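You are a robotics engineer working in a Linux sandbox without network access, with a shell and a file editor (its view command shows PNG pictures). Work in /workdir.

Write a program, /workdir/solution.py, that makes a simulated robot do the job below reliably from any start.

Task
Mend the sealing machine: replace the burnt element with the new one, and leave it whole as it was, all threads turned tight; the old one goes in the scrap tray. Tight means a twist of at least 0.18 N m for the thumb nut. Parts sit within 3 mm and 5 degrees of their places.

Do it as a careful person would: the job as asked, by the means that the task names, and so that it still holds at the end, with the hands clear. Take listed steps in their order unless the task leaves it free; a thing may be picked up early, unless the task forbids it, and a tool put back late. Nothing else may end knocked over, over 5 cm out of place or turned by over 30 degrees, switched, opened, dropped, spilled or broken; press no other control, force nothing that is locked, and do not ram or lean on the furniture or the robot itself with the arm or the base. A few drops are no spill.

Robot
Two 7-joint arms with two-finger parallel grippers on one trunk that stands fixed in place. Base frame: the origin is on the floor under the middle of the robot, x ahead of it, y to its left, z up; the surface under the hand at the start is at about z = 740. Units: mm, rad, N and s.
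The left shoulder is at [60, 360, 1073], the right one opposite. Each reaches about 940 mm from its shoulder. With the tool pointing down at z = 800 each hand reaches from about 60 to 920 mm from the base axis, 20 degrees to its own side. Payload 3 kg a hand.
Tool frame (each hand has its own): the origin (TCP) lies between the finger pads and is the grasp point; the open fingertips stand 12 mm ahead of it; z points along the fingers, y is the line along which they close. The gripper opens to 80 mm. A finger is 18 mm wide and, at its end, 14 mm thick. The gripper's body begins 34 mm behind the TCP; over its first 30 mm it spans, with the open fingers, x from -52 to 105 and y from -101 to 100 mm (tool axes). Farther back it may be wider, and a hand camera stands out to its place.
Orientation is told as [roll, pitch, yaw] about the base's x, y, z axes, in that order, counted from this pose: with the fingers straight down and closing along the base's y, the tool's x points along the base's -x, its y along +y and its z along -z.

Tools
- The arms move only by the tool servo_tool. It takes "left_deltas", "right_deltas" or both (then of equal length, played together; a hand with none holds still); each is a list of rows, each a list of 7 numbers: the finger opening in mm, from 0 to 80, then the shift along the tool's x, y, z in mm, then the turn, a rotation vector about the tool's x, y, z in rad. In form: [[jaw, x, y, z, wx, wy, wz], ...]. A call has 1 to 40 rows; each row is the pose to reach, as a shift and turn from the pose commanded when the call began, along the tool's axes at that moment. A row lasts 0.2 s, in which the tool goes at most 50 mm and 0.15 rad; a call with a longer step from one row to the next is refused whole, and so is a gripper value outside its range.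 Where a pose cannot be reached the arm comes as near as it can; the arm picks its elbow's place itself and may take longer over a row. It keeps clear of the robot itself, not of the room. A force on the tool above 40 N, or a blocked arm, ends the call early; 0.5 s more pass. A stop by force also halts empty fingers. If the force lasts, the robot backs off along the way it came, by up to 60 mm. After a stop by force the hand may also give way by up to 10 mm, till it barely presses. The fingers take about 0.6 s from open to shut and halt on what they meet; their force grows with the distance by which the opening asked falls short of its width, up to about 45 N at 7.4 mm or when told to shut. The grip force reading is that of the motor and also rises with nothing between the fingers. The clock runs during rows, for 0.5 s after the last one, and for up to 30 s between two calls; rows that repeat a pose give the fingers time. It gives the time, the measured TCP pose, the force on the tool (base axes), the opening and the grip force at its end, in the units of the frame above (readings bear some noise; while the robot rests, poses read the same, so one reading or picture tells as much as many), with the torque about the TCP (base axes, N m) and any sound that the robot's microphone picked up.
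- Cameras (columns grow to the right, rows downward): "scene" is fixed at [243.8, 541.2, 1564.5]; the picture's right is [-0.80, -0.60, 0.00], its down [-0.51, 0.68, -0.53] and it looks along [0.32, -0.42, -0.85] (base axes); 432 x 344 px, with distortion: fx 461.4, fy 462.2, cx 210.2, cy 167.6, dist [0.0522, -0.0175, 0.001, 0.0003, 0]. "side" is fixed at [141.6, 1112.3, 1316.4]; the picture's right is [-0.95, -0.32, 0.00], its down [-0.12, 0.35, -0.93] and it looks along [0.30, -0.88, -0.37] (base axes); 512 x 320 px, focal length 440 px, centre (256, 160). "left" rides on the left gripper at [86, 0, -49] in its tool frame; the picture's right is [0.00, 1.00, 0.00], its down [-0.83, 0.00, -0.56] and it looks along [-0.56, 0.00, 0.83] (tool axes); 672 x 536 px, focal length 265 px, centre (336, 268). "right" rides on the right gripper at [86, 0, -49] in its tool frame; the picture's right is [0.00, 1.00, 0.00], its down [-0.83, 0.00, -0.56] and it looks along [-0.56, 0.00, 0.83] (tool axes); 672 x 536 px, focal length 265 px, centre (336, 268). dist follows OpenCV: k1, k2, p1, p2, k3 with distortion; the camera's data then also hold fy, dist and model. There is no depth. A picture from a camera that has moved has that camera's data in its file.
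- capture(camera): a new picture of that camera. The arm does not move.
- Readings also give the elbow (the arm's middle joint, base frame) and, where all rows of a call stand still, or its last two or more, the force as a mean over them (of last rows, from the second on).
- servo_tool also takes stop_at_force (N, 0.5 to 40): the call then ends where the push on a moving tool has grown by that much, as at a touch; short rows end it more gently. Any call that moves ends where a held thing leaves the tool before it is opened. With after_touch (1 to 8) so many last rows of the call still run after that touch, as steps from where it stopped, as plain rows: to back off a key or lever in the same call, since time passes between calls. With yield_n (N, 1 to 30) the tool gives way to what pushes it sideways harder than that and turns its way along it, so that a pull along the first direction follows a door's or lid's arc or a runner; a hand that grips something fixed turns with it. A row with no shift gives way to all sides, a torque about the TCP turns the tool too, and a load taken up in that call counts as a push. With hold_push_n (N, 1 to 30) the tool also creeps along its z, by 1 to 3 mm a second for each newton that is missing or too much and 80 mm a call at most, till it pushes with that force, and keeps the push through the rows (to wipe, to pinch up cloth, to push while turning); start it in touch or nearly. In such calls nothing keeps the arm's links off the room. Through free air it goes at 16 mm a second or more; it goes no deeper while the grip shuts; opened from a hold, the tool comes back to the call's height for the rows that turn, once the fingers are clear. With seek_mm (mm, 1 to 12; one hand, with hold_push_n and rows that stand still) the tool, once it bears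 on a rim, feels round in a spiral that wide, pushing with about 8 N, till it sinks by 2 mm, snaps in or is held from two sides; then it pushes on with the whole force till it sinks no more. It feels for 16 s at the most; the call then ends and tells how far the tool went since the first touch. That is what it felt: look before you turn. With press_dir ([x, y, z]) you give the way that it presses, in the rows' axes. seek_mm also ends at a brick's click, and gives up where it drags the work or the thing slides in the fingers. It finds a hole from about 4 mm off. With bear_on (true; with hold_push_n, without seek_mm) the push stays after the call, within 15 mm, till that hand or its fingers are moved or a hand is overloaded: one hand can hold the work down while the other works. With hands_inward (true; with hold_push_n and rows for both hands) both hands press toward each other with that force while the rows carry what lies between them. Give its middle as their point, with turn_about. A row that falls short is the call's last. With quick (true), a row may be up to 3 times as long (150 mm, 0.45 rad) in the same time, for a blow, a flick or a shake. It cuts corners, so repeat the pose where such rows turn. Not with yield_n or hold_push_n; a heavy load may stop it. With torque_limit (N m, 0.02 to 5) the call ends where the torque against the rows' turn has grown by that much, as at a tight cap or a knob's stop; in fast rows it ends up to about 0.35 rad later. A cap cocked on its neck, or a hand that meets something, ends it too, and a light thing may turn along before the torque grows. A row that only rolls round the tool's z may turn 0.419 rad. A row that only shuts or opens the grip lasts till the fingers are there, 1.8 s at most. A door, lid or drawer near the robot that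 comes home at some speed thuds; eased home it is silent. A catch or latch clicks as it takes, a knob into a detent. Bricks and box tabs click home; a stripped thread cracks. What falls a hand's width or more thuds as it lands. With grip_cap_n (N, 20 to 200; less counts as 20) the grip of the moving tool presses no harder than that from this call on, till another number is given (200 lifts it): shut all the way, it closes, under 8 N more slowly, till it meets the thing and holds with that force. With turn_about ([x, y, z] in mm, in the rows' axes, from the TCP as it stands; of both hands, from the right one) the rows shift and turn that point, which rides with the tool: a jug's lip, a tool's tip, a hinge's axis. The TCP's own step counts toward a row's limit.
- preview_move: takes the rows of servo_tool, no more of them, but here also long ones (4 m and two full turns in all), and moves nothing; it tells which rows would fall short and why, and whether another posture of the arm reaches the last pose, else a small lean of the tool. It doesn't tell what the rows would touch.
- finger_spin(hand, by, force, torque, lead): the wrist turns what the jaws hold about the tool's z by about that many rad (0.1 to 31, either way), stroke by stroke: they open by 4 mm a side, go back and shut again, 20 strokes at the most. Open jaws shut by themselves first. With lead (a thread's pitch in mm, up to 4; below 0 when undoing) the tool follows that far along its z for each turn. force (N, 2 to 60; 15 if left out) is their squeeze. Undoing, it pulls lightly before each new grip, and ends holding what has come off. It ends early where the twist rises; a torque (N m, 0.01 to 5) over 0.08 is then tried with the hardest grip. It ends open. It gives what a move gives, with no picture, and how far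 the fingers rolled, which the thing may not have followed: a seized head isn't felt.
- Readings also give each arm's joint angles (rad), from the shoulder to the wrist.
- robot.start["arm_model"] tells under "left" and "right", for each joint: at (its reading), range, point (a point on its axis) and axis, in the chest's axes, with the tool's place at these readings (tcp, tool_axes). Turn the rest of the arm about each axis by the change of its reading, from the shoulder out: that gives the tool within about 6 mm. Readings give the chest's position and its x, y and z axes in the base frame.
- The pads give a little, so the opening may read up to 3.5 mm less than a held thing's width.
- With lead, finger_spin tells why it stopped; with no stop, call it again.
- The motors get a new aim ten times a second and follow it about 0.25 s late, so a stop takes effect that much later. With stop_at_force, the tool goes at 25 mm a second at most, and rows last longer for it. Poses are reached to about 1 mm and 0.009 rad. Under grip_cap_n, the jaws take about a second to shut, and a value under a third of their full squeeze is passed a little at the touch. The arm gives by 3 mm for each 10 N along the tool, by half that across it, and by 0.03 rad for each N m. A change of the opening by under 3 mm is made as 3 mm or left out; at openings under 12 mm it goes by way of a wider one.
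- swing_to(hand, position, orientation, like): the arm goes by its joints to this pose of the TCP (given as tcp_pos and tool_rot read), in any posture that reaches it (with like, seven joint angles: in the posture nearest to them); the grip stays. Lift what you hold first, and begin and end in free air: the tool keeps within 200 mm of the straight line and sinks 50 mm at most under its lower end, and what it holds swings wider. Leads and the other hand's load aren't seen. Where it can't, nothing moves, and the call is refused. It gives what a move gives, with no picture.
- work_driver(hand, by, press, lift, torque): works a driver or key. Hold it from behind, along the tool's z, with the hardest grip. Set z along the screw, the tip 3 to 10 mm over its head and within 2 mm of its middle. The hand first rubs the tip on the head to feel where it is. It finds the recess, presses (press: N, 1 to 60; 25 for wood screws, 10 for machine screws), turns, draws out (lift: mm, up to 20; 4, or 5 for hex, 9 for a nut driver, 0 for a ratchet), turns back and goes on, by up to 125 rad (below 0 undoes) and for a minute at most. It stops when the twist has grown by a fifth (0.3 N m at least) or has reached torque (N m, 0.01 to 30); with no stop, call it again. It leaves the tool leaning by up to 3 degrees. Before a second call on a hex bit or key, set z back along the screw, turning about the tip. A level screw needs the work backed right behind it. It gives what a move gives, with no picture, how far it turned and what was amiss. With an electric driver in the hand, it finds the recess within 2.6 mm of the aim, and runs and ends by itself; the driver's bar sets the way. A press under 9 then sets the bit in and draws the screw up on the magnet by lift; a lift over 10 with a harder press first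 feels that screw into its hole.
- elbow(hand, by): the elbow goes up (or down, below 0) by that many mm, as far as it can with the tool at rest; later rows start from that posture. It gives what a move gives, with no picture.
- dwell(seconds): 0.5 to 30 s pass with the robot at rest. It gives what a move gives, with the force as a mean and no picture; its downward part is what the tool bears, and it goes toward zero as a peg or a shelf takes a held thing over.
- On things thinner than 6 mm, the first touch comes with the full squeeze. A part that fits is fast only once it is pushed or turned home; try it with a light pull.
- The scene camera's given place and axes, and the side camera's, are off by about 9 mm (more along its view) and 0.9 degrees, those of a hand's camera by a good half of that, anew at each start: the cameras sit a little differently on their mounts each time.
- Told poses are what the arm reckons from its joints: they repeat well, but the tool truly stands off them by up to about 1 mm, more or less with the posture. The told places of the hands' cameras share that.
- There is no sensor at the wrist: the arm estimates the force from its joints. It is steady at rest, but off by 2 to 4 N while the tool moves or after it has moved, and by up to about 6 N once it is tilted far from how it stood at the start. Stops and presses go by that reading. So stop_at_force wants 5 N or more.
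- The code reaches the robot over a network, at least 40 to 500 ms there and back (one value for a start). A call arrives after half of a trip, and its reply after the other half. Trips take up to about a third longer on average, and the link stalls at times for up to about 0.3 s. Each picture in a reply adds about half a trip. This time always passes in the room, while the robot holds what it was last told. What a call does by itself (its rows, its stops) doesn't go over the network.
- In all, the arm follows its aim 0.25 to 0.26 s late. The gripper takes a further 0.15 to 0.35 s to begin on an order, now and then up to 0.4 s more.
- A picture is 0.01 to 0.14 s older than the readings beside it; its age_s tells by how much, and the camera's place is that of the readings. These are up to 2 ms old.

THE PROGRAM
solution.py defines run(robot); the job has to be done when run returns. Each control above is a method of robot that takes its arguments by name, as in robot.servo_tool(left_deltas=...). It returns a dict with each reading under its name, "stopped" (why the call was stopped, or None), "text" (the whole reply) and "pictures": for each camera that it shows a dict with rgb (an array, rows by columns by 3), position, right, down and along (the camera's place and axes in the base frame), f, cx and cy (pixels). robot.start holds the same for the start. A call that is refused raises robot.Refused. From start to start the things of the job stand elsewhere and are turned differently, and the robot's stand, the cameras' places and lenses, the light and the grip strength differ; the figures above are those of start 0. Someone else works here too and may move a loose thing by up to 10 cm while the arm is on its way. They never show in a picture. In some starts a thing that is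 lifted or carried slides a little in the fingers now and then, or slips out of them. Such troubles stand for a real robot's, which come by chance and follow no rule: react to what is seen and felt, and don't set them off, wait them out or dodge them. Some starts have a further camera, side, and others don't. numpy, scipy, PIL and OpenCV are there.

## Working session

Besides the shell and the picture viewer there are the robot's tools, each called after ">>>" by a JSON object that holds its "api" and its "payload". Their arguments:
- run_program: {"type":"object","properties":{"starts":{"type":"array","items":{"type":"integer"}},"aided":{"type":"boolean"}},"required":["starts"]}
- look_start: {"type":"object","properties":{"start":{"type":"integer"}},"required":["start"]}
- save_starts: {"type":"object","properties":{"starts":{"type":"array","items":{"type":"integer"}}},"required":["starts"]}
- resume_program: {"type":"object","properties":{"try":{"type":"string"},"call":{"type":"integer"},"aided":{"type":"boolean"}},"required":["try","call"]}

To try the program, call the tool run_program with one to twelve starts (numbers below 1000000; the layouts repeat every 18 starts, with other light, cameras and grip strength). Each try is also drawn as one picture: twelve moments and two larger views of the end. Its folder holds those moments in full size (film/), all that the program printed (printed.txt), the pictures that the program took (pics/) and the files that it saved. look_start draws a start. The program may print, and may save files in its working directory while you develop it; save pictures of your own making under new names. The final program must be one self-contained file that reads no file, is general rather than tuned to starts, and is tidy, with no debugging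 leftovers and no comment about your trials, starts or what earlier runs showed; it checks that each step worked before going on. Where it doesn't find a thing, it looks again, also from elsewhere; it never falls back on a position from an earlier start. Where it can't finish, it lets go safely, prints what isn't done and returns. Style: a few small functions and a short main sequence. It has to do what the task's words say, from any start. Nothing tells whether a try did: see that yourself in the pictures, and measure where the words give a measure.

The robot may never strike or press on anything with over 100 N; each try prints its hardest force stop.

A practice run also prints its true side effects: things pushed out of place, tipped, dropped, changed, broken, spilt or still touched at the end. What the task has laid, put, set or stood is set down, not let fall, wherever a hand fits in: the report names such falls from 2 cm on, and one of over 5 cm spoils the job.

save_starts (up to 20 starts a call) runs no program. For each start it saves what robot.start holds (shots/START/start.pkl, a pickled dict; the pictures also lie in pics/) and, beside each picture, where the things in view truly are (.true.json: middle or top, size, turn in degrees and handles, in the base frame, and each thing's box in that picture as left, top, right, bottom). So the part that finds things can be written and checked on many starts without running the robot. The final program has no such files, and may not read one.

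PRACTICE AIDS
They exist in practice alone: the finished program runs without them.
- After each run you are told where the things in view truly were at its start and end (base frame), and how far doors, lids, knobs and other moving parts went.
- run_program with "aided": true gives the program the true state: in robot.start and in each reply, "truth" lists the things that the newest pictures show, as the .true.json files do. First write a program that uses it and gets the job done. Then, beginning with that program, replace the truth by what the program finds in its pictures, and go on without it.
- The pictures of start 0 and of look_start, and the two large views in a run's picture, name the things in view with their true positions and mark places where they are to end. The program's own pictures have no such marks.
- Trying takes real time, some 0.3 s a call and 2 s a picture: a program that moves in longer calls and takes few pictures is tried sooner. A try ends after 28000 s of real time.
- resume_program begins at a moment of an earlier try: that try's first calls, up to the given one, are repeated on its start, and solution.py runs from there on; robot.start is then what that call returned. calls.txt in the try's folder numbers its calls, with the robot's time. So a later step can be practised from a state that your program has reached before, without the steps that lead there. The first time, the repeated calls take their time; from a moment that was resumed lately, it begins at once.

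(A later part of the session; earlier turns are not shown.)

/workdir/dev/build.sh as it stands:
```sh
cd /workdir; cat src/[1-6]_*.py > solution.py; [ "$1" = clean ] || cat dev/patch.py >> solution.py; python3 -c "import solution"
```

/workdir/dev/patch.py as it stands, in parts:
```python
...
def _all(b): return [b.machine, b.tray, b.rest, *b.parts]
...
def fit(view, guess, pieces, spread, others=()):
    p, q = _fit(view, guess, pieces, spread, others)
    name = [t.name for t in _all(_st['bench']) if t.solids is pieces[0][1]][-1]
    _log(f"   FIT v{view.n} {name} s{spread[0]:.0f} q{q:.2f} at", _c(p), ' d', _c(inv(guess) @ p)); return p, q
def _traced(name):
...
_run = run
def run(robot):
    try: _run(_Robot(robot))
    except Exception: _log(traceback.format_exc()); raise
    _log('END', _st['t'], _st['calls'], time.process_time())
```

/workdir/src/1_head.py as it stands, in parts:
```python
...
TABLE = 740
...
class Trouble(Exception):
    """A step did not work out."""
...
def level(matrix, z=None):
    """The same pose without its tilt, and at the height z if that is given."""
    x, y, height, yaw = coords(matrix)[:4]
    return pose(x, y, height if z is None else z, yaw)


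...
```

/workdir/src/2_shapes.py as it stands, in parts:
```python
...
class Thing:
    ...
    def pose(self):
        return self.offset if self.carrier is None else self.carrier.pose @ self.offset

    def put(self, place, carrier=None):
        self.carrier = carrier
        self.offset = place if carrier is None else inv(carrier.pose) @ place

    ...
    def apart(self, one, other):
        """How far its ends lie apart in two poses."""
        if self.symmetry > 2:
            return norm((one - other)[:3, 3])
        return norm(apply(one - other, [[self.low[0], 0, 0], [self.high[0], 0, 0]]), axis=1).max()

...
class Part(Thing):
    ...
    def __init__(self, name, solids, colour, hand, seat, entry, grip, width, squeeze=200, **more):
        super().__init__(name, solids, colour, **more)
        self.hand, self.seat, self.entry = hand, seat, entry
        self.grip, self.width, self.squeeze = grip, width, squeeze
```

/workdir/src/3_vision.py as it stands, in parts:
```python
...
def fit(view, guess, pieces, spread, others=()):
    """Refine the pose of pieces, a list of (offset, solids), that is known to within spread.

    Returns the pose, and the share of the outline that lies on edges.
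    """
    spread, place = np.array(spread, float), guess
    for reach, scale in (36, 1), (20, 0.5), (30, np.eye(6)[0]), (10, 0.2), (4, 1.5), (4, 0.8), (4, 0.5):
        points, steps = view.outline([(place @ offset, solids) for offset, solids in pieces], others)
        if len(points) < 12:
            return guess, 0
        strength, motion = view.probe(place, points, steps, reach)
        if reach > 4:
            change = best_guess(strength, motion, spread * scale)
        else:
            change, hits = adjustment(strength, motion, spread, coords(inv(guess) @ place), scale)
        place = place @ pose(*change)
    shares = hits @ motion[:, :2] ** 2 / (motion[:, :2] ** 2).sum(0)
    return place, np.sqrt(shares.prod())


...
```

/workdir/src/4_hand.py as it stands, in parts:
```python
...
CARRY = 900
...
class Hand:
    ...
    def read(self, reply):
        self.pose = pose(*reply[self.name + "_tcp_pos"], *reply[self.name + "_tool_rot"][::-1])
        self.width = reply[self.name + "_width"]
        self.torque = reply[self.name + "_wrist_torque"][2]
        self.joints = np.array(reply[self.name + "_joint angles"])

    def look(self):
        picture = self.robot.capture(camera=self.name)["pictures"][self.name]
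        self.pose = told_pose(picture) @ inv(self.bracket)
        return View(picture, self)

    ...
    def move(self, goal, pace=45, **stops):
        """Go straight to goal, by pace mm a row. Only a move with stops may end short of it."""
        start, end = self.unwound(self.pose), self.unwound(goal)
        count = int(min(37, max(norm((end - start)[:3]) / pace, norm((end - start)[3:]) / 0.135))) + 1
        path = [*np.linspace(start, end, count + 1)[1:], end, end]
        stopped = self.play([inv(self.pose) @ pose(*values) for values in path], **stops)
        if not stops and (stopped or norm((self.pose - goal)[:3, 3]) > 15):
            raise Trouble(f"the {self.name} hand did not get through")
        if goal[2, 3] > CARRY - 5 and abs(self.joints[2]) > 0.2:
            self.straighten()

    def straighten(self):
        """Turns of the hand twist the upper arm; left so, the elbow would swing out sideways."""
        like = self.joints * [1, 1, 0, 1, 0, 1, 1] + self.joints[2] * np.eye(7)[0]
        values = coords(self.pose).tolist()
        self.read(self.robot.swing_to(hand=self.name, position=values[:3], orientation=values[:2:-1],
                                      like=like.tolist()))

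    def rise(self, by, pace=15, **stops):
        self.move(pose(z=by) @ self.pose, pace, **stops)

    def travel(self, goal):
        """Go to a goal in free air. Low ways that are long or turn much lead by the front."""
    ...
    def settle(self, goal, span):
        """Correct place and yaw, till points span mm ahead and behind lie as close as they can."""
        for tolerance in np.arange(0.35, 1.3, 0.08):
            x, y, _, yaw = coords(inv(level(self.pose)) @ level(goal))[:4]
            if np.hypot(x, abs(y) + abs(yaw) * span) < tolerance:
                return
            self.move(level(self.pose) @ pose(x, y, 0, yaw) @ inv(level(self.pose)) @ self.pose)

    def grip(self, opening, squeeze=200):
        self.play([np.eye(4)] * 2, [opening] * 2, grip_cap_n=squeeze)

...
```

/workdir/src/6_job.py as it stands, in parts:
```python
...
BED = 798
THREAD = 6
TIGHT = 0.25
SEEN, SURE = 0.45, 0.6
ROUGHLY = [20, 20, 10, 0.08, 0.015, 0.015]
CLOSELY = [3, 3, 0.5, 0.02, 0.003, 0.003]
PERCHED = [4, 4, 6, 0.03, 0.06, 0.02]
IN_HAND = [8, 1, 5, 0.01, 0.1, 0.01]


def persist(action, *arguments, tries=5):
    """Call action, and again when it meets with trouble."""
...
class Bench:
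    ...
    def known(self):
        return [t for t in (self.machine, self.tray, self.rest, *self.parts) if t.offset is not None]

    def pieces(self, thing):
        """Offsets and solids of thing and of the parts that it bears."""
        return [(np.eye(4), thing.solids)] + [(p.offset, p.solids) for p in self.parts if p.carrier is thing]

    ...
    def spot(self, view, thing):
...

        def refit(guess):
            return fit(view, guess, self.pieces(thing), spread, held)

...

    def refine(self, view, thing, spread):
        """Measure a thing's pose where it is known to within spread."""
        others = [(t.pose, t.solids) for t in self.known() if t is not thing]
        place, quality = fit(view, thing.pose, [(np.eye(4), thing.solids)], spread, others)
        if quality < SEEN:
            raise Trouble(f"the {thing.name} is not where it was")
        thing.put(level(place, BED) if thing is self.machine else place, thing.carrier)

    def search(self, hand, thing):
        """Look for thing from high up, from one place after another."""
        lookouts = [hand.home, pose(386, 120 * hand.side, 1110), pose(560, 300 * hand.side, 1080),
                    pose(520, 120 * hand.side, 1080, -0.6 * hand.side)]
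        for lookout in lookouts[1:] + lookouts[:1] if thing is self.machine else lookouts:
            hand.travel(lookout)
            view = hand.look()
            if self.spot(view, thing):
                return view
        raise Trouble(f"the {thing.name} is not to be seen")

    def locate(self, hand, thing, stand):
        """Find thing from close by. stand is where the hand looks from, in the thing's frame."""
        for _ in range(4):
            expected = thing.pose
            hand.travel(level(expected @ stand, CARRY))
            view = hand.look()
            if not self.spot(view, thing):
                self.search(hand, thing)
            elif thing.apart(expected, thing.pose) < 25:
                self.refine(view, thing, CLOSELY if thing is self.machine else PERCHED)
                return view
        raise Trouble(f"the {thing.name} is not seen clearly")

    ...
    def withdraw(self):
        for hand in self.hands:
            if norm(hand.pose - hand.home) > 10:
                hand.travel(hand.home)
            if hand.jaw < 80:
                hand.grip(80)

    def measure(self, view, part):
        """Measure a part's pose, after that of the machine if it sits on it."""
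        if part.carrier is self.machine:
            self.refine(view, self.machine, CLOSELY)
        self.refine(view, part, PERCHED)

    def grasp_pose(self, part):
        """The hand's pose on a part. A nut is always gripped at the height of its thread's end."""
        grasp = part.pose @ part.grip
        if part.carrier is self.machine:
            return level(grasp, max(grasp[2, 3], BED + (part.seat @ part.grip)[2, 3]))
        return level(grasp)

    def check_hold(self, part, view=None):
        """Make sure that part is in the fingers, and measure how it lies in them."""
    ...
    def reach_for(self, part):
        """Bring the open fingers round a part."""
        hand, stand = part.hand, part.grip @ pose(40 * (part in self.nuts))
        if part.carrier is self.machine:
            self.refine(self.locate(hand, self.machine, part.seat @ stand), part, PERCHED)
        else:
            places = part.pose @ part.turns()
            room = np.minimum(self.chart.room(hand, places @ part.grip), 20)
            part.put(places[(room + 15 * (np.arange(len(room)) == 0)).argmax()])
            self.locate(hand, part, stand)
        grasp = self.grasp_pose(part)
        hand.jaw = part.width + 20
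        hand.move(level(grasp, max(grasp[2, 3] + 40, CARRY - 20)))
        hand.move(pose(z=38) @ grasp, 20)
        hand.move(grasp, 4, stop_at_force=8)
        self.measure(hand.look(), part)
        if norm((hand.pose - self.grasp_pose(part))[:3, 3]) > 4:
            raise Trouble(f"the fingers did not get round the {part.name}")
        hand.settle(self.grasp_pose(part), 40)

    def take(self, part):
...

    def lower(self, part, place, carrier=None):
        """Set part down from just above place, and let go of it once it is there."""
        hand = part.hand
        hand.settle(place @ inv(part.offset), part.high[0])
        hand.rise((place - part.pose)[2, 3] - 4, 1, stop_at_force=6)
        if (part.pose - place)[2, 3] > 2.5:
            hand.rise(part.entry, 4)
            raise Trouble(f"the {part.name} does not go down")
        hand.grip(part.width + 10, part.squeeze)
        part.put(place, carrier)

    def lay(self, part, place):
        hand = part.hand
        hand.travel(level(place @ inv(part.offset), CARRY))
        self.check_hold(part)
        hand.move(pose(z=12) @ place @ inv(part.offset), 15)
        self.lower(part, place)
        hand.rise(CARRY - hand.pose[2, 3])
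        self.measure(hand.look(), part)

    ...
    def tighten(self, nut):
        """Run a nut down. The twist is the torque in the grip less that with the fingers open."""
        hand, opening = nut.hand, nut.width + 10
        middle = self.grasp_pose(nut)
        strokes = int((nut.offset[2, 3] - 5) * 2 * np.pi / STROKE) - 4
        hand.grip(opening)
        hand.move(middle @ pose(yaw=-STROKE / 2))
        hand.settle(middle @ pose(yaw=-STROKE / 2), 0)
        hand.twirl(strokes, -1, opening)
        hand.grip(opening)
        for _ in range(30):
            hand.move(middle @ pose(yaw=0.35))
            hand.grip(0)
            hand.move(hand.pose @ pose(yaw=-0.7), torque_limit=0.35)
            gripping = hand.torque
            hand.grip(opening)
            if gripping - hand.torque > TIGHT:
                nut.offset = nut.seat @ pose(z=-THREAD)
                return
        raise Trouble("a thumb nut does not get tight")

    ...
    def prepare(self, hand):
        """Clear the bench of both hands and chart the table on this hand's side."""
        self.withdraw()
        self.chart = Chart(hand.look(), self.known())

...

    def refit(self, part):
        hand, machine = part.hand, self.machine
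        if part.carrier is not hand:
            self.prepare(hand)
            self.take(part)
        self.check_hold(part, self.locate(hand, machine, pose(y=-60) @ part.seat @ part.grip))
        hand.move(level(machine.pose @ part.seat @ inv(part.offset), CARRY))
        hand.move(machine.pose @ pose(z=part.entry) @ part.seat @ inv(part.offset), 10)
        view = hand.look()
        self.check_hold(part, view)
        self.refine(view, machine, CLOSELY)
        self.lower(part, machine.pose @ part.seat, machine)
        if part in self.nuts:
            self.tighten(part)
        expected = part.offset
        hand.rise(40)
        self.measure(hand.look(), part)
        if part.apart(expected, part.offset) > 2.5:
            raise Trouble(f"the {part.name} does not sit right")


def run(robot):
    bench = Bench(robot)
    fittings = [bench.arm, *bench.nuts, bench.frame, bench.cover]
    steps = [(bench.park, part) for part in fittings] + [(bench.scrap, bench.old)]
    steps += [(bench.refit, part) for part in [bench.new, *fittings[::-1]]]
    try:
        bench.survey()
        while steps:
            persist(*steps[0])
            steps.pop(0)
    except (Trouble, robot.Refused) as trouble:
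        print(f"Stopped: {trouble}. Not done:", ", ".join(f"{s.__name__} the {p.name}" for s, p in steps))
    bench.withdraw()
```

View /workdir/v.png

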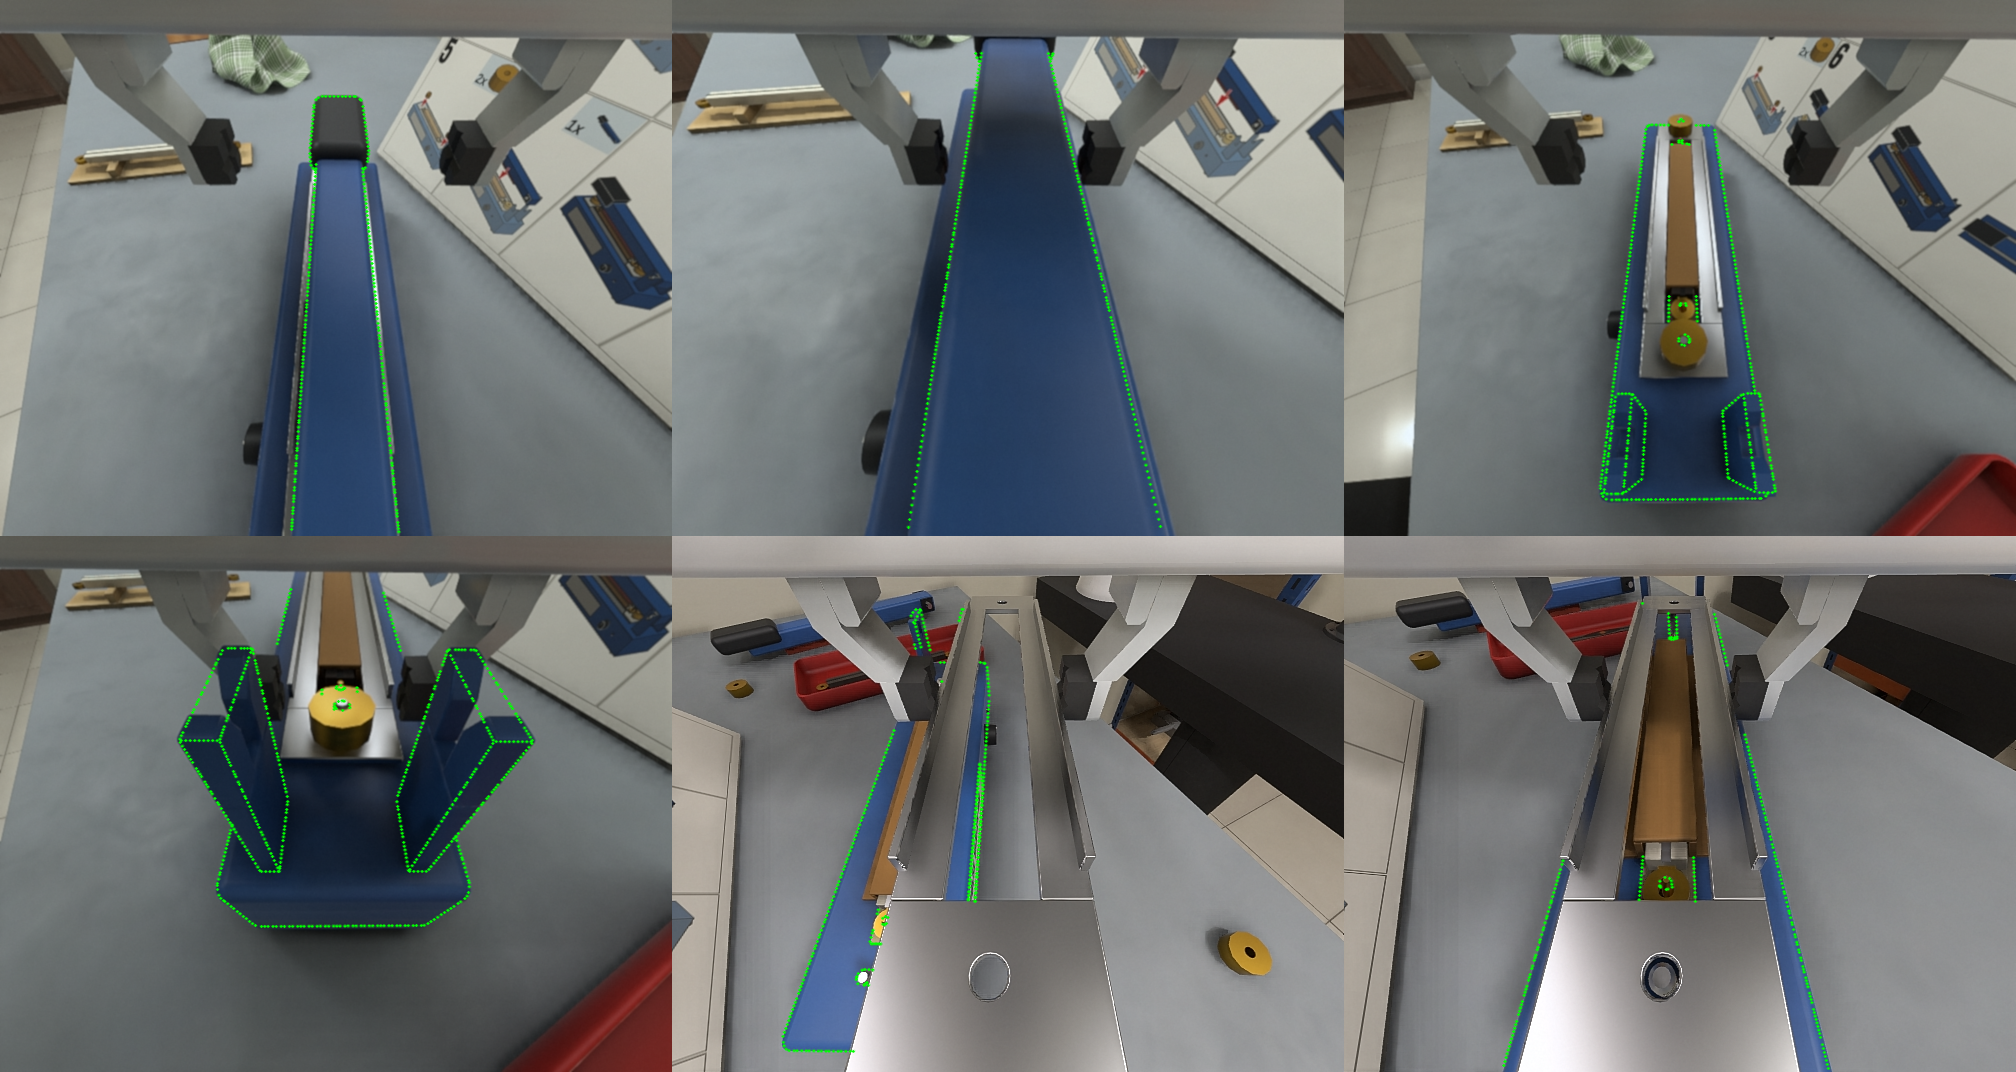

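```bash
cd /workdir; python3 - <<'E'
s=open('src/3_vision.py').read()
s=s.replace('''    shares = hits @ motion[:, :2] ** 2 / (motion[:, :2] ** 2).sum(0)
    return place, np.sqrt(shares.prod())
''','''    say = motion[:, :2] ** 2 + 0.015 * (motion[:, :2] ** 2).mean()
    return place, np.sqrt(np.prod(hits @ say / say.sum(0)))
''')
open('src/3_vision.py','w').write(s)

s=open('src/4_hand.py').read()
s=s.replace('''            self.straighten()

''','''            self.straighten()
        return stopped

''')
s=s.replace("        self.move(pose(z=by) @ self.pose, pace, **stops)","        return self.move(pose(z=by) @ self.pose, pace, **stops)")
open('src/4_hand.py','w').write(s)

s=open('src/2_shapes.py').read()
s=s.replace("        self.grip, self.width, self.squeeze = grip, width, squeeze\n","        self.grip, self.width, self.squeeze = grip, width, squeeze\n        self.misses = 0\n")
open('src/2_shapes.py','w').write(s)

s=open('src/6_job.py').read()
def rep(a,b):
    global s
    assert a in s,a
    s=s.replace(a,b)
def between(a,b,new):
    global s
    i=s.index(a); j=s.index(b,i); s=s[:i]+new+s[j:]
rep("SEEN, SURE = 0.45, 0.6","SEEN, SURE = 0.38, 0.6")
rep("IN_HAND = [8, 1, 5, 0.01, 0.1, 0.01]\n","IN_HAND = [8, 1, 5, 0.01, 0.1, 0.01]\nNUDGES = [(0, 0), (0, 0), (1, 0), (-1, 0), (0, 1), (0, -1), (2, 0), (-2, 0), (3, 0), (-3, 0)]\n")
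rep("tries=5","tries=10")
between("    def refine(","    def search(",'''    def refine(self, view, thing, *spreads):
        """Measure the pose of a thing that is about where it was. A later, wider spread has to
        fit clearly better than the first. Tells whether the thing was seen."""
        others = [(t.pose, t.solids) for t in self.known() if t is not thing]
        fits = [fit(view, thing.pose, [(np.eye(4), thing.solids)], spread, others) for spread in spreads]
        place, quality = fits[-1] if fits[-1][1] > fits[0][1] + 0.12 else fits[0]
        if quality > SEEN:
            thing.put(level(place, BED) if thing is self.machine else place, thing.carrier)
        return quality > SEEN

    def measure(self, view, thing):
        spreads = [CLOSELY] if thing is self.machine else [CLOSELY, PERCHED]
        if not self.refine(view, thing, *spreads):
            raise Trouble(f"the {thing.name} is not where it was")

''')
rep("                self.refine(view, thing, CLOSELY if thing is self.machine else PERCHED)\n","                self.measure(view, thing)\n")
between('''    def measure(self, view, part):
        """Measure a part's pose''',"    def grasp_pose(","")
rep("            self.refine(self.locate(hand, self.machine, part.seat @ stand), part, PERCHED)","            self.measure(self.locate(hand, self.machine, part.seat @ stand), part)")
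rep("        self.measure(hand.look(), part)\n        if norm((hand.pose","        self.measure(hand.look(), part.carrier or part)\n        if norm((hand.pose")
between("    def lower(","    def lay(",'''    def lower(self, part, place, carrier=None):
        """Set part down from just above place, and let go once it is felt to rest there."""
        hand, start = part.hand, part.hand.pose[2, 3]
        hand.settle(place @ inv(part.offset), part.high[0])
        touched = hand.rise((place - part.pose)[2, 3] - 6, 1, stop_at_force=6)
        if not touched or (part.pose - place)[2, 3] > 2.5:
            hand.rise(start - hand.pose[2, 3], 4)
            raise Trouble(f"the {part.name} does not come to rest in its place")
        hand.grip(part.width + 10, part.squeeze)
        part.put(place, carrier)

''')
between("    def refit(","def run(",'''    def refit(self, part):
        hand, machine = part.hand, self.machine

        def held_at(y, z):
            return machine.pose @ pose(0, y, z) @ part.seat @ inv(part.offset)

        if part.carrier is not hand:
            self.prepare(hand)
            self.take(part)
        self.check_hold(part, self.locate(hand, machine, pose(y=-70) @ part.seat @ part.grip))
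        hand.move(held_at(-38, part.entry + 8), 10)
        view = hand.look()
        self.check_hold(part, view)
        self.measure(view, machine)
        hand.move(held_at(0, part.entry + 8), 15)
        hand.move(held_at(0, part.entry), 4)
        nudge = np.array(NUDGES[part.misses % len(NUDGES)]) * [2.5 if part is self.arm else 1, 1]
        part.misses += 1
        self.lower(part, machine.pose @ pose(*nudge) @ part.seat, machine)
        if part in self.nuts:
            self.tighten(part)
        hand.rise(45)
        view, expected = hand.look(), part.seat @ pose(z=-THREAD * (part in self.nuts))
        self.measure(view, machine)
        part.offset = expected
        self.measure(view, part)
        if part.apart(expected, part.offset) > 2.5:
            raise Trouble(f"the {part.name} does not sit right")

    def give_up(self):
        """Set down what is held: on the table, or else gently on the machine."""
        for part in [part for part in self.parts if part.carrier is part.hand]:
            try:
                persist(self.park, part, tries=3)
            except Trouble:
                if part.carrier is part.hand:
                    part.hand.travel(level(self.machine.pose @ part.seat @ part.grip, CARRY))
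                    part.hand.rise(TABLE + 15 - CARRY, 4, stop_at_force=6)
                    part.hand.grip(part.width + 20)


''')
rep('''for s, p in steps))
    bench.withdraw()''','''for s, p in steps))
        bench.give_up()
    bench.withdraw()''')
rep('''                nut.offset = nut.seat @ pose(z=-THREAD)
''','')
open('src/6_job.py','w').write(s)
s=open('dev/patch.py').read()
s=s.replace("    name = [t.name for t in _all(_st['bench']) if t.solids is pieces[0][1]][-1]","    name = [t.name for t in _all(_st['bench']) if t.solids is pieces[0][1]][-1].split()[-1]").replace("s{spread[0]:.0f} q","s{spread[0]:.0f} q")
open('dev/patch.py','w').write(s)
E
sh dev/build.sh
```

```text
Traceback (most recent call last):
  File "<stdin>", line 113, in <module>
  File "<stdin>", line 26, in rep
AssertionError:                 nut.offset = nut.seat @ pose(z=-THREAD)
```

>>> {"api": "run_program", "payload": {"starts": [0,1,4,14], "aided": true}}

```text
start 0: the program ran to its end; ended at 663 s after 271 calls; force stops 0; side effects: none; picture: runs/019_start0/film.png
truly, at the start (base frame, mm): sealing machine middle [559.0, 18.0, 795.0], turned -116.0 degrees; new element middle [471.0, 330.0, 760.0], turned -15.0 degrees; tape cover middle [574.0, 33.0, 804.0], turned -116.0 degrees; clamp frame middle [574.0, 33.0, 805.0], turned -116.0 degrees; press arm middle [568.0, 22.0, 834.0], turned -116.0 degrees; thumb nut middle [626.0, 138.0, 809.0], turned -116.0 degrees; thumb nut middle [522.0, -71.0, 809.0], turned -116.0 degrees; burnt element middle [574.0, 33.0, 802.0], turned -116.0 degrees; scrap tray top [545.0, -248.0, 744.0], turned 90.0 degrees; spares rest middle [471.0, 330.0, 748.0], turned -105.0 degrees; scrap tray middle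 [545.0, -248.0, 752.0], turned -90.0 degrees; leaflet middle [834.0, 22.0, 873.0], turned -89.0 degrees
truly, at the end (base frame, mm): sealing machine middle [560.0, 18.0, 795.0], turned -117.0 degrees; new element middle [471.0, 330.0, 760.0], turned -15.0 degrees; tape cover middle [428.0, 389.0, 750.0], turned -22.0 degrees; clamp frame middle [523.0, 416.0, 745.0], turned -21.0 degrees; press arm middle [699.0, -391.0, 763.0], turned -162.0 degrees; thumb nut middle [441.0, 245.0, 746.0], turned 7.0 degrees; thumb nut middle [397.0, -374.0, 746.0], turned 128.0 degrees; burnt element middle [574.0, 33.0, 802.0], turned -117.0 degrees; scrap tray top [545.0, -248.0, 744.0], turned 90.0 degrees; spares rest middle [471.0, 330.0, 748.0], turned -105.0 degrees; scrap tray middle [545.0, -248.0, 752.0], turned -90.0 degrees
Trying again: the machine is not where it was.
Trying again: the machine is not where it was.
Trying again: the left hand did not get through.
Trying again: the tape cover is not in the fingers.
Trying again: the fingers did not get round the tape cover.
Trying again: the fingers did not get round the tape cover.
Stopped: the fingers did not get round the tape cover. Not done: park the tape cover, scrap the burnt element, refit the new element, refit the tape cover, refit the clamp frame, refit the thumb nut, refit the thumb nut, refit the press arm

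start 1: the program ran to its end; ended at 252 s after 121 calls; force stops 0; side effects: none; picture: runs/019_start1/film.png
truly, at the start (base frame, mm): sealing machine middle [467.0, -80.0, 795.0], turned -66.0 degrees; new element middle [507.0, 235.0, 760.0], turned -3.0 degrees; tape cover middle [464.0, -60.0, 804.0], turned -66.0 degrees; clamp frame middle [464.0, -60.0, 805.0], turned -66.0 degrees; press arm middle [469.0, -71.0, 834.0], turned -66.0 degrees; thumb nut middle [417.0, 47.0, 809.0], turned -66.0 degrees; thumb nut middle [512.0, -166.0, 809.0], turned -66.0 degrees; burnt element middle [464.0, -60.0, 802.0], turned -66.0 degrees; scrap tray top [544.0, -316.0, 744.0], turned 90.0 degrees; spares rest middle [507.0, 235.0, 748.0], turned -93.0 degrees; scrap tray middle [544.0, -316.0, 752.0], turned -90.0 degrees; leaflet middle [824.0, -21.0, 873.0], turned -103.0 degrees
truly, at the end (base frame, mm): sealing machine middle [467.0, -80.0, 795.0], turned -66.0 degrees; new element middle [507.0, 235.0, 760.0], turned -3.0 degrees; tape cover middle [464.0, -60.0, 804.0], turned -66.0 degrees; clamp frame middle [464.0, -60.0, 805.0], turned -66.0 degrees; press arm middle [630.0, -483.0, 763.0], turned -159.0 degrees; thumb nut middle [417.0, 47.0, 809.0], turned -66.0 degrees; thumb nut middle [512.0, -166.0, 809.0], turned -66.0 degrees; burnt element middle [464.0, -60.0, 802.0], turned -66.0 degrees; scrap tray top [544.0, -316.0, 744.0], turned 90.0 degrees; scrap tray middle [544.0, -316.0, 752.0], turned -90.0 degrees; spares rest middle [507.0, 235.0, 748.0], turned -93.0 degrees
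Trying again: the machine is not where it was.
Trying again: the machine is not where it was.
Trying again: the machine is not where it was.
Trying again: the machine is not where it was.
Stopped: the machine is not where it was. Not done: park the thumb nut, park the thumb nut, park the clamp frame, park the tape cover, scrap the burnt element, refit the new element, refit the tape cover, refit the clamp frame, refit the thumb nut, refit the thumb nut, refit the press arm

start 4: the program ran to its end; ended at 1470 s after 588 calls; force stops 0; side effects: mend nut0 on the floor; picture: runs/019_start4/film.png
truly, at the start (base frame, mm): sealing machine middle [648.0, 54.0, 795.0], turned -133.0 degrees; new element middle [670.0, 373.0, 760.0], turned -21.0 degrees; tape cover middle [666.0, 65.0, 804.0], turned -133.0 degrees; clamp frame middle [666.0, 65.0, 805.0], turned -133.0 degrees; press arm middle [657.0, 55.0, 834.0], turned -133.0 degrees; thumb nut middle [746.0, 151.0, 809.0], turned -133.0 degrees; thumb nut middle [587.0, -21.0, 809.0], turned -133.0 degrees; burnt element middle [666.0, 65.0, 802.0], turned -133.0 degrees; scrap tray top [650.0, -236.0, 744.0], turned 78.0 degrees; scrap tray middle [650.0, -236.0, 752.0], turned -102.0 degrees; spares rest middle [670.0, 373.0, 748.0], turned -111.0 degrees
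truly, at the end (base frame, mm): sealing machine middle [650.0, 55.0, 795.0], turned -133.0 degrees; new element middle [669.0, 65.0, 802.0], turned 47.0 degrees; tape cover middle [668.0, 64.0, 804.0], turned -133.0 degrees; clamp frame middle [668.0, 66.0, 805.0], turned -133.0 degrees; press arm middle [731.0, -400.0, 763.0], turned 176.0 degrees; thumb nut middle [387.0, 340.0, 14.0], turned 5.0 degrees; thumb nut middle [728.0, -122.0, 746.0], turned 1.0 degrees; burnt element middle [652.0, -237.0, 748.0], turned -12.0 degrees; scrap tray top [650.0, -236.0, 744.0], turned 78.0 degrees
Trying again: a thumb nut does not get tight.
Trying again: the thumb nut does not go down.
Trying again: the thumb nut does not go down.
Trying again: the thumb nut does not go down.
Stopped: the thumb nut does not go down. Not done: refit the thumb nut, refit the thumb nut, refit the press arm

start 14: the program ran to its end; ended at 262 s after 123 calls; force stops 0; side effects: none; picture: runs/019_start14/film.png
truly, at the start (base frame, mm): sealing machine middle [568.0, 13.0, 795.0], turned -87.0 degrees; new element middle [552.0, 357.0, 760.0], turned 15.0 degrees; tape cover middle [573.0, 33.0, 804.0], turned -87.0 degrees; clamp frame middle [573.0, 33.0, 805.0], turned -87.0 degrees; press arm middle [573.0, 20.0, 834.0], turned -87.0 degrees; thumb nut middle [566.0, 150.0, 809.0], turned -87.0 degrees; thumb nut middle [579.0, -83.0, 809.0], turned -87.0 degrees; burnt element middle [573.0, 33.0, 802.0], turned -87.0 degrees; scrap tray top [506.0, -242.0, 744.0], turned 91.0 degrees; scrap tray middle [506.0, -242.0, 752.0], turned -89.0 degrees; spares rest middle [552.0, 357.0, 748.0], turned -75.0 degrees; leaflet middle [810.0, 47.0, 873.0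], turned -102.0 degrees
truly, at the end (base frame, mm): sealing machine middle [568.0, 13.0, 795.0], turned -87.0 degrees; new element middle [552.0, 357.0, 760.0], turned 15.0 degrees; tape cover middle [573.0, 33.0, 804.0], turned -87.0 degrees; clamp frame middle [573.0, 33.0, 805.0], turned -87.0 degrees; press arm middle [726.0, -352.0, 763.0], turned -136.0 degrees; thumb nut middle [566.0, 150.0, 809.0], turned -87.0 degrees; thumb nut middle [579.0, -83.0, 809.0], turned -87.0 degrees; burnt element middle [573.0, 33.0, 802.0], turned -87.0 degrees; scrap tray top [506.0, -242.0, 744.0], turned 91.0 degrees; scrap tray middle [506.0, -242.0, 752.0], turned -89.0 degrees; spares rest middle [552.0, 357.0, 748.0], turned -75.0 degrees
Trying again: the machine is not where it was.
Trying again: the machine is not where it was.
Trying again: the machine is not where it was.
Trying again: the machine is not where it was.
Stopped: the machine is not where it was. Not done: park the thumb nut, park the thumb nut, park the clamp frame, park the tape cover, scrap the burnt element, refit the new element, refit the tape cover, refit the clamp frame, refit the thumb nut, refit the thumb nut, refit the press arm
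```

```bash
cd /workdir; grep -n "TROUBLE" runs/019_start0/log.txt | head -8 | cut -c1-120; n=$(grep -n "did not get through" runs/019_start0/log.txt | head -1 | cut -d: -f1); sed -n "$((n-8)),$((n+22))p" runs/019_start0/log.txt | tr -d '[],' | cut -c1-400
```

```text
247:!! TROUBLE take the machine is not where it was
249:!! TROUBLE park the machine is not where it was
288:!! TROUBLE take the machine is not where it was
290:!! TROUBLE park the machine is not where it was
373:!! TROUBLE park the left hand did not get through
379:!! TROUBLE park the tape cover is not in the fingers
408:!! TROUBLE take the fingers did not get round the tape cover
410:!! TROUBLE park the fingers did not get round the tape cover
  c222 t586 l n7  572.8 33.0 899.8 -2.044 -0.003 -0.002 w 20.7 F -0.3 0.9 1.4 Tz -0.3 j3 0.183 ey 270 
LOOK v46 c223 left 572.8 32.9 899.8 | -2043 -4 -1
   FIT v46 tape cover s8 q0.77 at 572.8 33.8 883.9 | -2041 -2 2  d -0.9 -0.4 0.1 | 2 2 3
   -> take left -0.9 -0.4 -15.9 | 2 2 3
  c224 t589 l n9  430.4 300.7 900.8 -2.046 -0.004 -0.002 w 20.5 F -1.0 1.5 2.7 Tz -0.11 j3 0.04 ey 354 
  c225 t593 l n16  430.4 300.3 900.0 -0.255 0.002 0.005 w 20.5 F -2.6 2.3 1.5 Tz -0.31 j3 0.258 ey 341 
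  c226 t594 l swing 430.4 300.4 900.1 j3 0.04 
  c227 t596 l n10  445.8 455.8 900.3 -0.249 0.002 0.0 w 0.0 F -1.3 1.6 0.9 Tz -0.2 j3 -0.194 ey 378 X heard: thud stopped in row 4 (left hand): the held thing left the tool; the commanded pose is now the measured one
!! TROUBLE park the left hand did not get through
   -> park left -0.9 -0.4 -15.9 | 2 2 3
== park tape cover c227 t596 cpu47
  c228 t598 l n6  460.5 615.3 900.2 -0.277 -0.004 0.004 w 0.0 F -1.2 2.2 1.7 Tz -0.11 j3 -0.36 ey 409 
  c229 t599 l swing 460.2 615.2 900.4 j3 -0.159 
LOOK v47 c230 left 460.5 615.2 900.1 | -278 -4 2
!! TROUBLE park the tape cover is not in the fingers
   -> park None 459.5 615.1 740.0 | -275 0 0
== park tape cover c230 t598 cpu48
  c231 t602 l n10  429.8 300.0 899.7 -0.277 -0.004 0.004 w 0.0 F 0.0 0.6 4.1 Tz 0.01 j3 0.222 ey 343 
  c232 t603 l swing 429.7 300.1 899.6 j3 0.016 
  c233 t605 l n7  385.9 340.1 1110.5 0.0 0.002 0.002 w 0.0 F -1.7 0.5 2.4 Tz -0.09 j3 0.007 ey 367 
  c234 t607 l n2 {'grip_cap_n': 200} 386.0 340.0 1110.5 0.0 0.002 0.002 w 79.8 F -1.8 0.5 2.3 Tz -0.09 j3 0.007 ey 367 
LOOK v48 c235 left 385.9 340.3 1110.3 | -0 1 2
== take tape cover c235 t607 cpu48
  c236 t609 l n7  430.4 299.4 900.2 -0.274 0.002 0.0 w 79.8 F -1.3 2.8 2.5 Tz -0.2 j3 0.017 ey 355 
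  c237 t612 l n10  459.5 614.8 899.1 -0.278 -0.005 0.0 w 79.8 F -0.8 1.3 2.1 Tz -0.12 j3 -0.379 ey 409 
  c238 t613 l swing 459.4 614.5 899.1 j3 -0.061 
LOOK v49 c239 left 459.8 614.3 898.9 | -277 -6 0
   FIT v49 tape cover s20 q0.00 at 459.5 615.1 740.0 | -275 -0 0  d 0.0 -0.0 -0.0 | -0 -0 0
   FIT v49 tape cover s20 q0.33 at 762.7 839.5 740.1 | 5 0 1  d 3.7 -0.5 0.1 | 5 0 1
   FIT v49 tape cover s20 q0.40 at 578.1 838.3 740.3 | 6 0 1  d 17.1 1.3 0.3 | 6 0 1
   FIT v49 tape cover s20 q0.58 at 428.5 387.5 740.7 | 2732 2 5  d -6.7 9.7 0.7 | -18 2 5
```

```bash
cd /workdir; n=$(grep -n "== tighten" runs/019_start4/log.txt | head -1 | cut -d: -f1); sed -n "$((n-14)),$((n+24))p" runs/019_start4/log.txt | tr -d '[],' | cut -c1-190;  n=$(grep -n "does not get tight" runs/019_start4/log.txt | head -1 | cut -d: -f1); sed -n "$((n-8)),$((n+1))p" runs/019_start4/log.txt | tr -d '[],' | cut -c1-190
```

```text
  c370 t909 l n13  430.7 300.4 900.2 -2.314 -0.002 0.0 w 24.4 F 0.8 1.7 -1.5 Tz 0.05 j3 -0.134 ey 364 
  c371 t912 l n9  702.8 189.7 900.3 -2.325 -0.002 0.002 w 24.4 F 1.3 -0.6 -2.0 Tz -0.27 j3 -0.094 ey 288 
LOOK v73 c372 left 703.4 190.0 900.1 | -2323 -1 4
   FIT v73 machine s20 q0.72 at 668.7 65.9 798.7 | -2319 3 -2  d -1.4 -0.1 0.7 | 0 3 -2
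   FIT v73 machine s3 q0.77 at 668.9 65.9 798.3 | -2319 0 0  d -0.1 0.1 0.3 | -0 0 0
   FIT v73 thumb nut s8 q0.95 at 703.4 190.6 886.5 | -2323 1 4  d 0.1 -0.1 -0.1 | -0 6 -0
  c373 t914 l n4  747.6 150.6 899.7 -2.323 -0.002 0.002 w 24.4 F 2.6 2.0 -0.9 Tz -0.13 j3 -0.077 ey 273 
  c374 t917 l n9  748.3 152.0 832.7 -2.314 0.002 -0.007 w 24.4 F 1.8 0.9 -0.9 Tz -0.23 j3 -0.065 ey 268 
LOOK v74 c375 left 749.1 152.0 832.4 | -2315 1 -5
   FIT v74 thumb nut s8 q0.93 at 749.2 153.0 819.0 | -2315 4 -5  d -0.4 0.0 0.2 | -0 1 -0
   FIT v74 machine s3 q0.59 at 668.4 65.9 798.0 | -2321 -1 -0  d 0.3 -0.3 -0.0 | -1 -1 -0
  c376 t919 l n3  748.1 150.7 832.4 -2.323 0.002 -0.007 w 24.4 F 1.8 1.4 -1.3 Tz -0.02 j3 -0.063 ey 267 
  c377 t922 l n16 {'stop_at_force': 6} 747.4 149.7 822.6 -2.323 0.002 -0.007 w 24.4 F 1.4 0.7 -0.8 Tz -0.06 j3 -0.059 ey 267 X stopped in row 12 (left hand): the force on the tool changed by
  c378 t923 l n2 {'grip_cap_n': 200} 747.4 149.7 822.6 -2.323 0.002 -0.007 w 34.4 F 2.9 0.9 -0.4 Tz -0.05 j3 -0.059 ey 267 
== tighten thumb nut c378 t923 cpu43
  c379 t924 l n2 {'grip_cap_n': 200} 747.4 149.7 822.6 -2.323 0.002 -0.007 w 34.4 F 2.9 0.9 -0.4 Tz -0.06 j3 -0.059 ey 267 
  c380 t927 l n7  748.6 151.8 823.6 -2.917 0.003 -0.002 w 34.4 F 2.6 1.1 -0.2 Tz 0.09 j3 0.063 ey 285 
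  c381 t928 l n3  747.9 151.2 823.7 -2.924 0.004 -0.002 w 34.4 F 3.1 0.9 0.3 Tz 0.02 j3 0.065 ey 285 
  c382 t942 l n40 {'grip_cap_n': 200} 749.0 150.8 824.1 -2.932 0.002 0.002 w 25.0 F 8.1 -0.7 -1.0 Tz -0.18 j3 0.061 ey 284 
  c383 t957 l n40 {'grip_cap_n': 200} 748.7 151.1 823.1 -2.932 0.002 0.004 w 24.6 F 7.7 -0.2 -1.8 Tz 0.01 j3 0.08 ey 287 
  c384 t972 l n40 {'grip_cap_n': 200} 748.4 150.9 823.4 -2.931 -0.002 0.001 w 24.8 F 4.5 -0.9 -1.8 Tz 0.04 j3 0.105 ey 291 
  c385 t986 l n40 {'grip_cap_n': 200} 748.9 150.9 823.8 -2.929 0.005 0.0 w 24.4 F 7.1 0.3 -1.1 Tz -0.16 j3 0.099 ey 290 
  c386 t1001 l n40 {'grip_cap_n': 200} 748.3 151.1 823.9 -2.93 -0.003 0.002 w 24.6 F 2.3 0.1 -0.5 Tz -0.08 j3 0.105 ey 291 
  c387 t1007 l n16 {'grip_cap_n': 200} 748.5 151.1 823.8 -2.922 0.004 0.0 w 24.2 F 3.9 -0.2 -0.7 Tz -0.11 j3 0.101 ey 290 
  c388 t1009 l n2 {'grip_cap_n': 200} 747.7 152.2 823.9 -2.925 0.003 0.0 w 34.2 F 2.0 1.7 -0.9 Tz -0.21 j3 0.103 ey 291 
  c389 t1012 l n10  748.7 151.0 823.5 -1.97 -0.005 -0.002 w 34.2 F 2.3 1.8 -1.8 Tz -0.04 j3 -0.051 ey 269 
  c390 t1013 l n2 {'grip_cap_n': 200} 748.2 151.3 823.3 -1.97 -0.005 -0.003 w 24.4 F 0.2 2.7 -1.7 Tz 0.0 j3 -0.051 ey 269 
  c391 t1016 l n8 {'torque_limit': 0.35} 748.4 151.0 823.2 -2.667 -0.004 -0.002 w 24.4 F 2.7 1.4 -1.0 Tz 0.01 j3 0.065 ey 285 
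  c392 t1017 l n2 {'grip_cap_n': 200} 748.5 151.0 823.2 -2.667 -0.004 -0.002 w 34.2 F 2.7 1.3 -1.0 Tz 0.01 j3 0.065 ey 285 
  c393 t1019 l n8  748.0 150.8 823.9 -1.972 -0.002 0.003 w 34.2 F 2.7 -0.4 -1.7 Tz -0.3 j3 -0.051 ey 269 
  c394 t1021 l n2 {'grip_cap_n': 200} 748.1 151.2 823.6 -1.972 -0.002 0.001 w 24.4 F 2.7 0.0 -1.6 Tz -0.24 j3 -0.051 ey 269 
  c395 t1024 l n8 {'torque_limit': 0.35} 748.2 150.9 823.5 -2.615 0.0 0.002 w 24.4 F 2.0 0.9 -1.5 Tz -0.11 j3 0.058 ey 284 X stopped in row 6 (left hand): the torque grew by the amount asked
  c396 t1026 l n2 {'grip_cap_n': 200} 748.2 150.9 823.5 -2.615 0.0 0.002 w 34.4 F 1.9 0.7 -1.4 Tz -0.11 j3 0.058 ey 284 
  c397 t1028 l n7  748.4 151.1 823.7 -1.972 0.001 -0.003 w 34.4 F 2.7 -0.1 -1.5 Tz -0.06 j3 -0.051 ey 269 
  c398 t1029 l n2 {'grip_cap_n': 200} 748.0 151.2 823.6 -1.974 0.001 -0.005 w 24.6 F 1.1 1.1 -1.2 Tz -0.01 j3 -0.051 ey 269 
  c399 t1032 l n8 {'torque_limit': 0.35} 748.2 151.1 823.5 -2.67 0.0 -0.002 w 24.6 F 3.1 1.9 -1.0 Tz -0.09 j3 0.066 ey 285 
  c400 t1033 l n2 {'grip_cap_n': 200} 748.2 151.1 823.5 -2.67 0.0 -0.002 w 34.6 F 3.1 1.7 -1.0 Tz -0.07 j3 0.066 ey 285 
  c401 t1036 l n8  748.2 151.9 823.4 -1.976 -0.004 0.0 w 34.6 F 1.8 0.9 -1.1 Tz -0.03 j3 -0.044 ey 270 
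  c402 t1037 l n2 {'grip_cap_n': 200} 748.3 151.9 823.4 -1.976 -0.004 0.0 w 24.4 F 2.2 0.7 -1.2 Tz -0.03 j3 -0.044 ey 270 
  c501 t1216 l n6  748.5 151.6 823.4 -1.97 0.001 0.002 w 34.2 F 1.6 1.1 -1.3 Tz -0.08 j3 0.099 ey 290 
  c502 t1217 l n2 {'grip_cap_n': 200} 748.4 151.7 823.5 -1.97 0.001 0.0 w 24.4 F 2.4 0.8 -0.7 Tz -0.02 j3 0.099 ey 290 
  c503 t1218 l n8 {'torque_limit': 0.35} 748.5 152.0 823.5 -1.995 0.002 -0.002 w 24.4 F 3.1 0.1 -1.0 Tz -0.01 j3 0.106 ey 291 X stopped in row 2 (left hand): the torque grew by the amount as
  c504 t1220 l n2 {'grip_cap_n': 200} 748.5 152.0 823.5 -1.995 0.002 -0.002 w 34.4 F 2.8 0.3 -1.1 Tz -0.09 j3 0.106 ey 291 
  c505 t1221 l n3  748.0 150.8 823.7 -1.972 0.002 -0.002 w 34.4 F 2.5 1.3 -0.4 Tz -0.11 j3 0.103 ey 290 
  c506 t1222 l n2 {'grip_cap_n': 200} 747.8 150.9 823.7 -1.972 0.002 -0.002 w 24.4 F 1.7 1.4 -0.6 Tz -0.16 j3 0.103 ey 290 
  c507 t1225 l n8 {'torque_limit': 0.35} 748.2 151.3 823.7 -2.403 -0.002 0.0 w 24.2 F 1.2 2.0 -0.9 Tz -0.29 j3 0.192 ey 303 X stopped in row 6 (left hand): the torque grew by the amount aske
  c508 t1226 l n2 {'grip_cap_n': 200} 748.2 151.3 823.7 -2.393 -0.002 0.0 w 34.2 F 2.3 1.4 -1.4 Tz -0.15 j3 0.188 ey 303 
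!! TROUBLE tighten a thumb nut does not get tight
!! TROUBLE refit a thumb nut does not get tight
```

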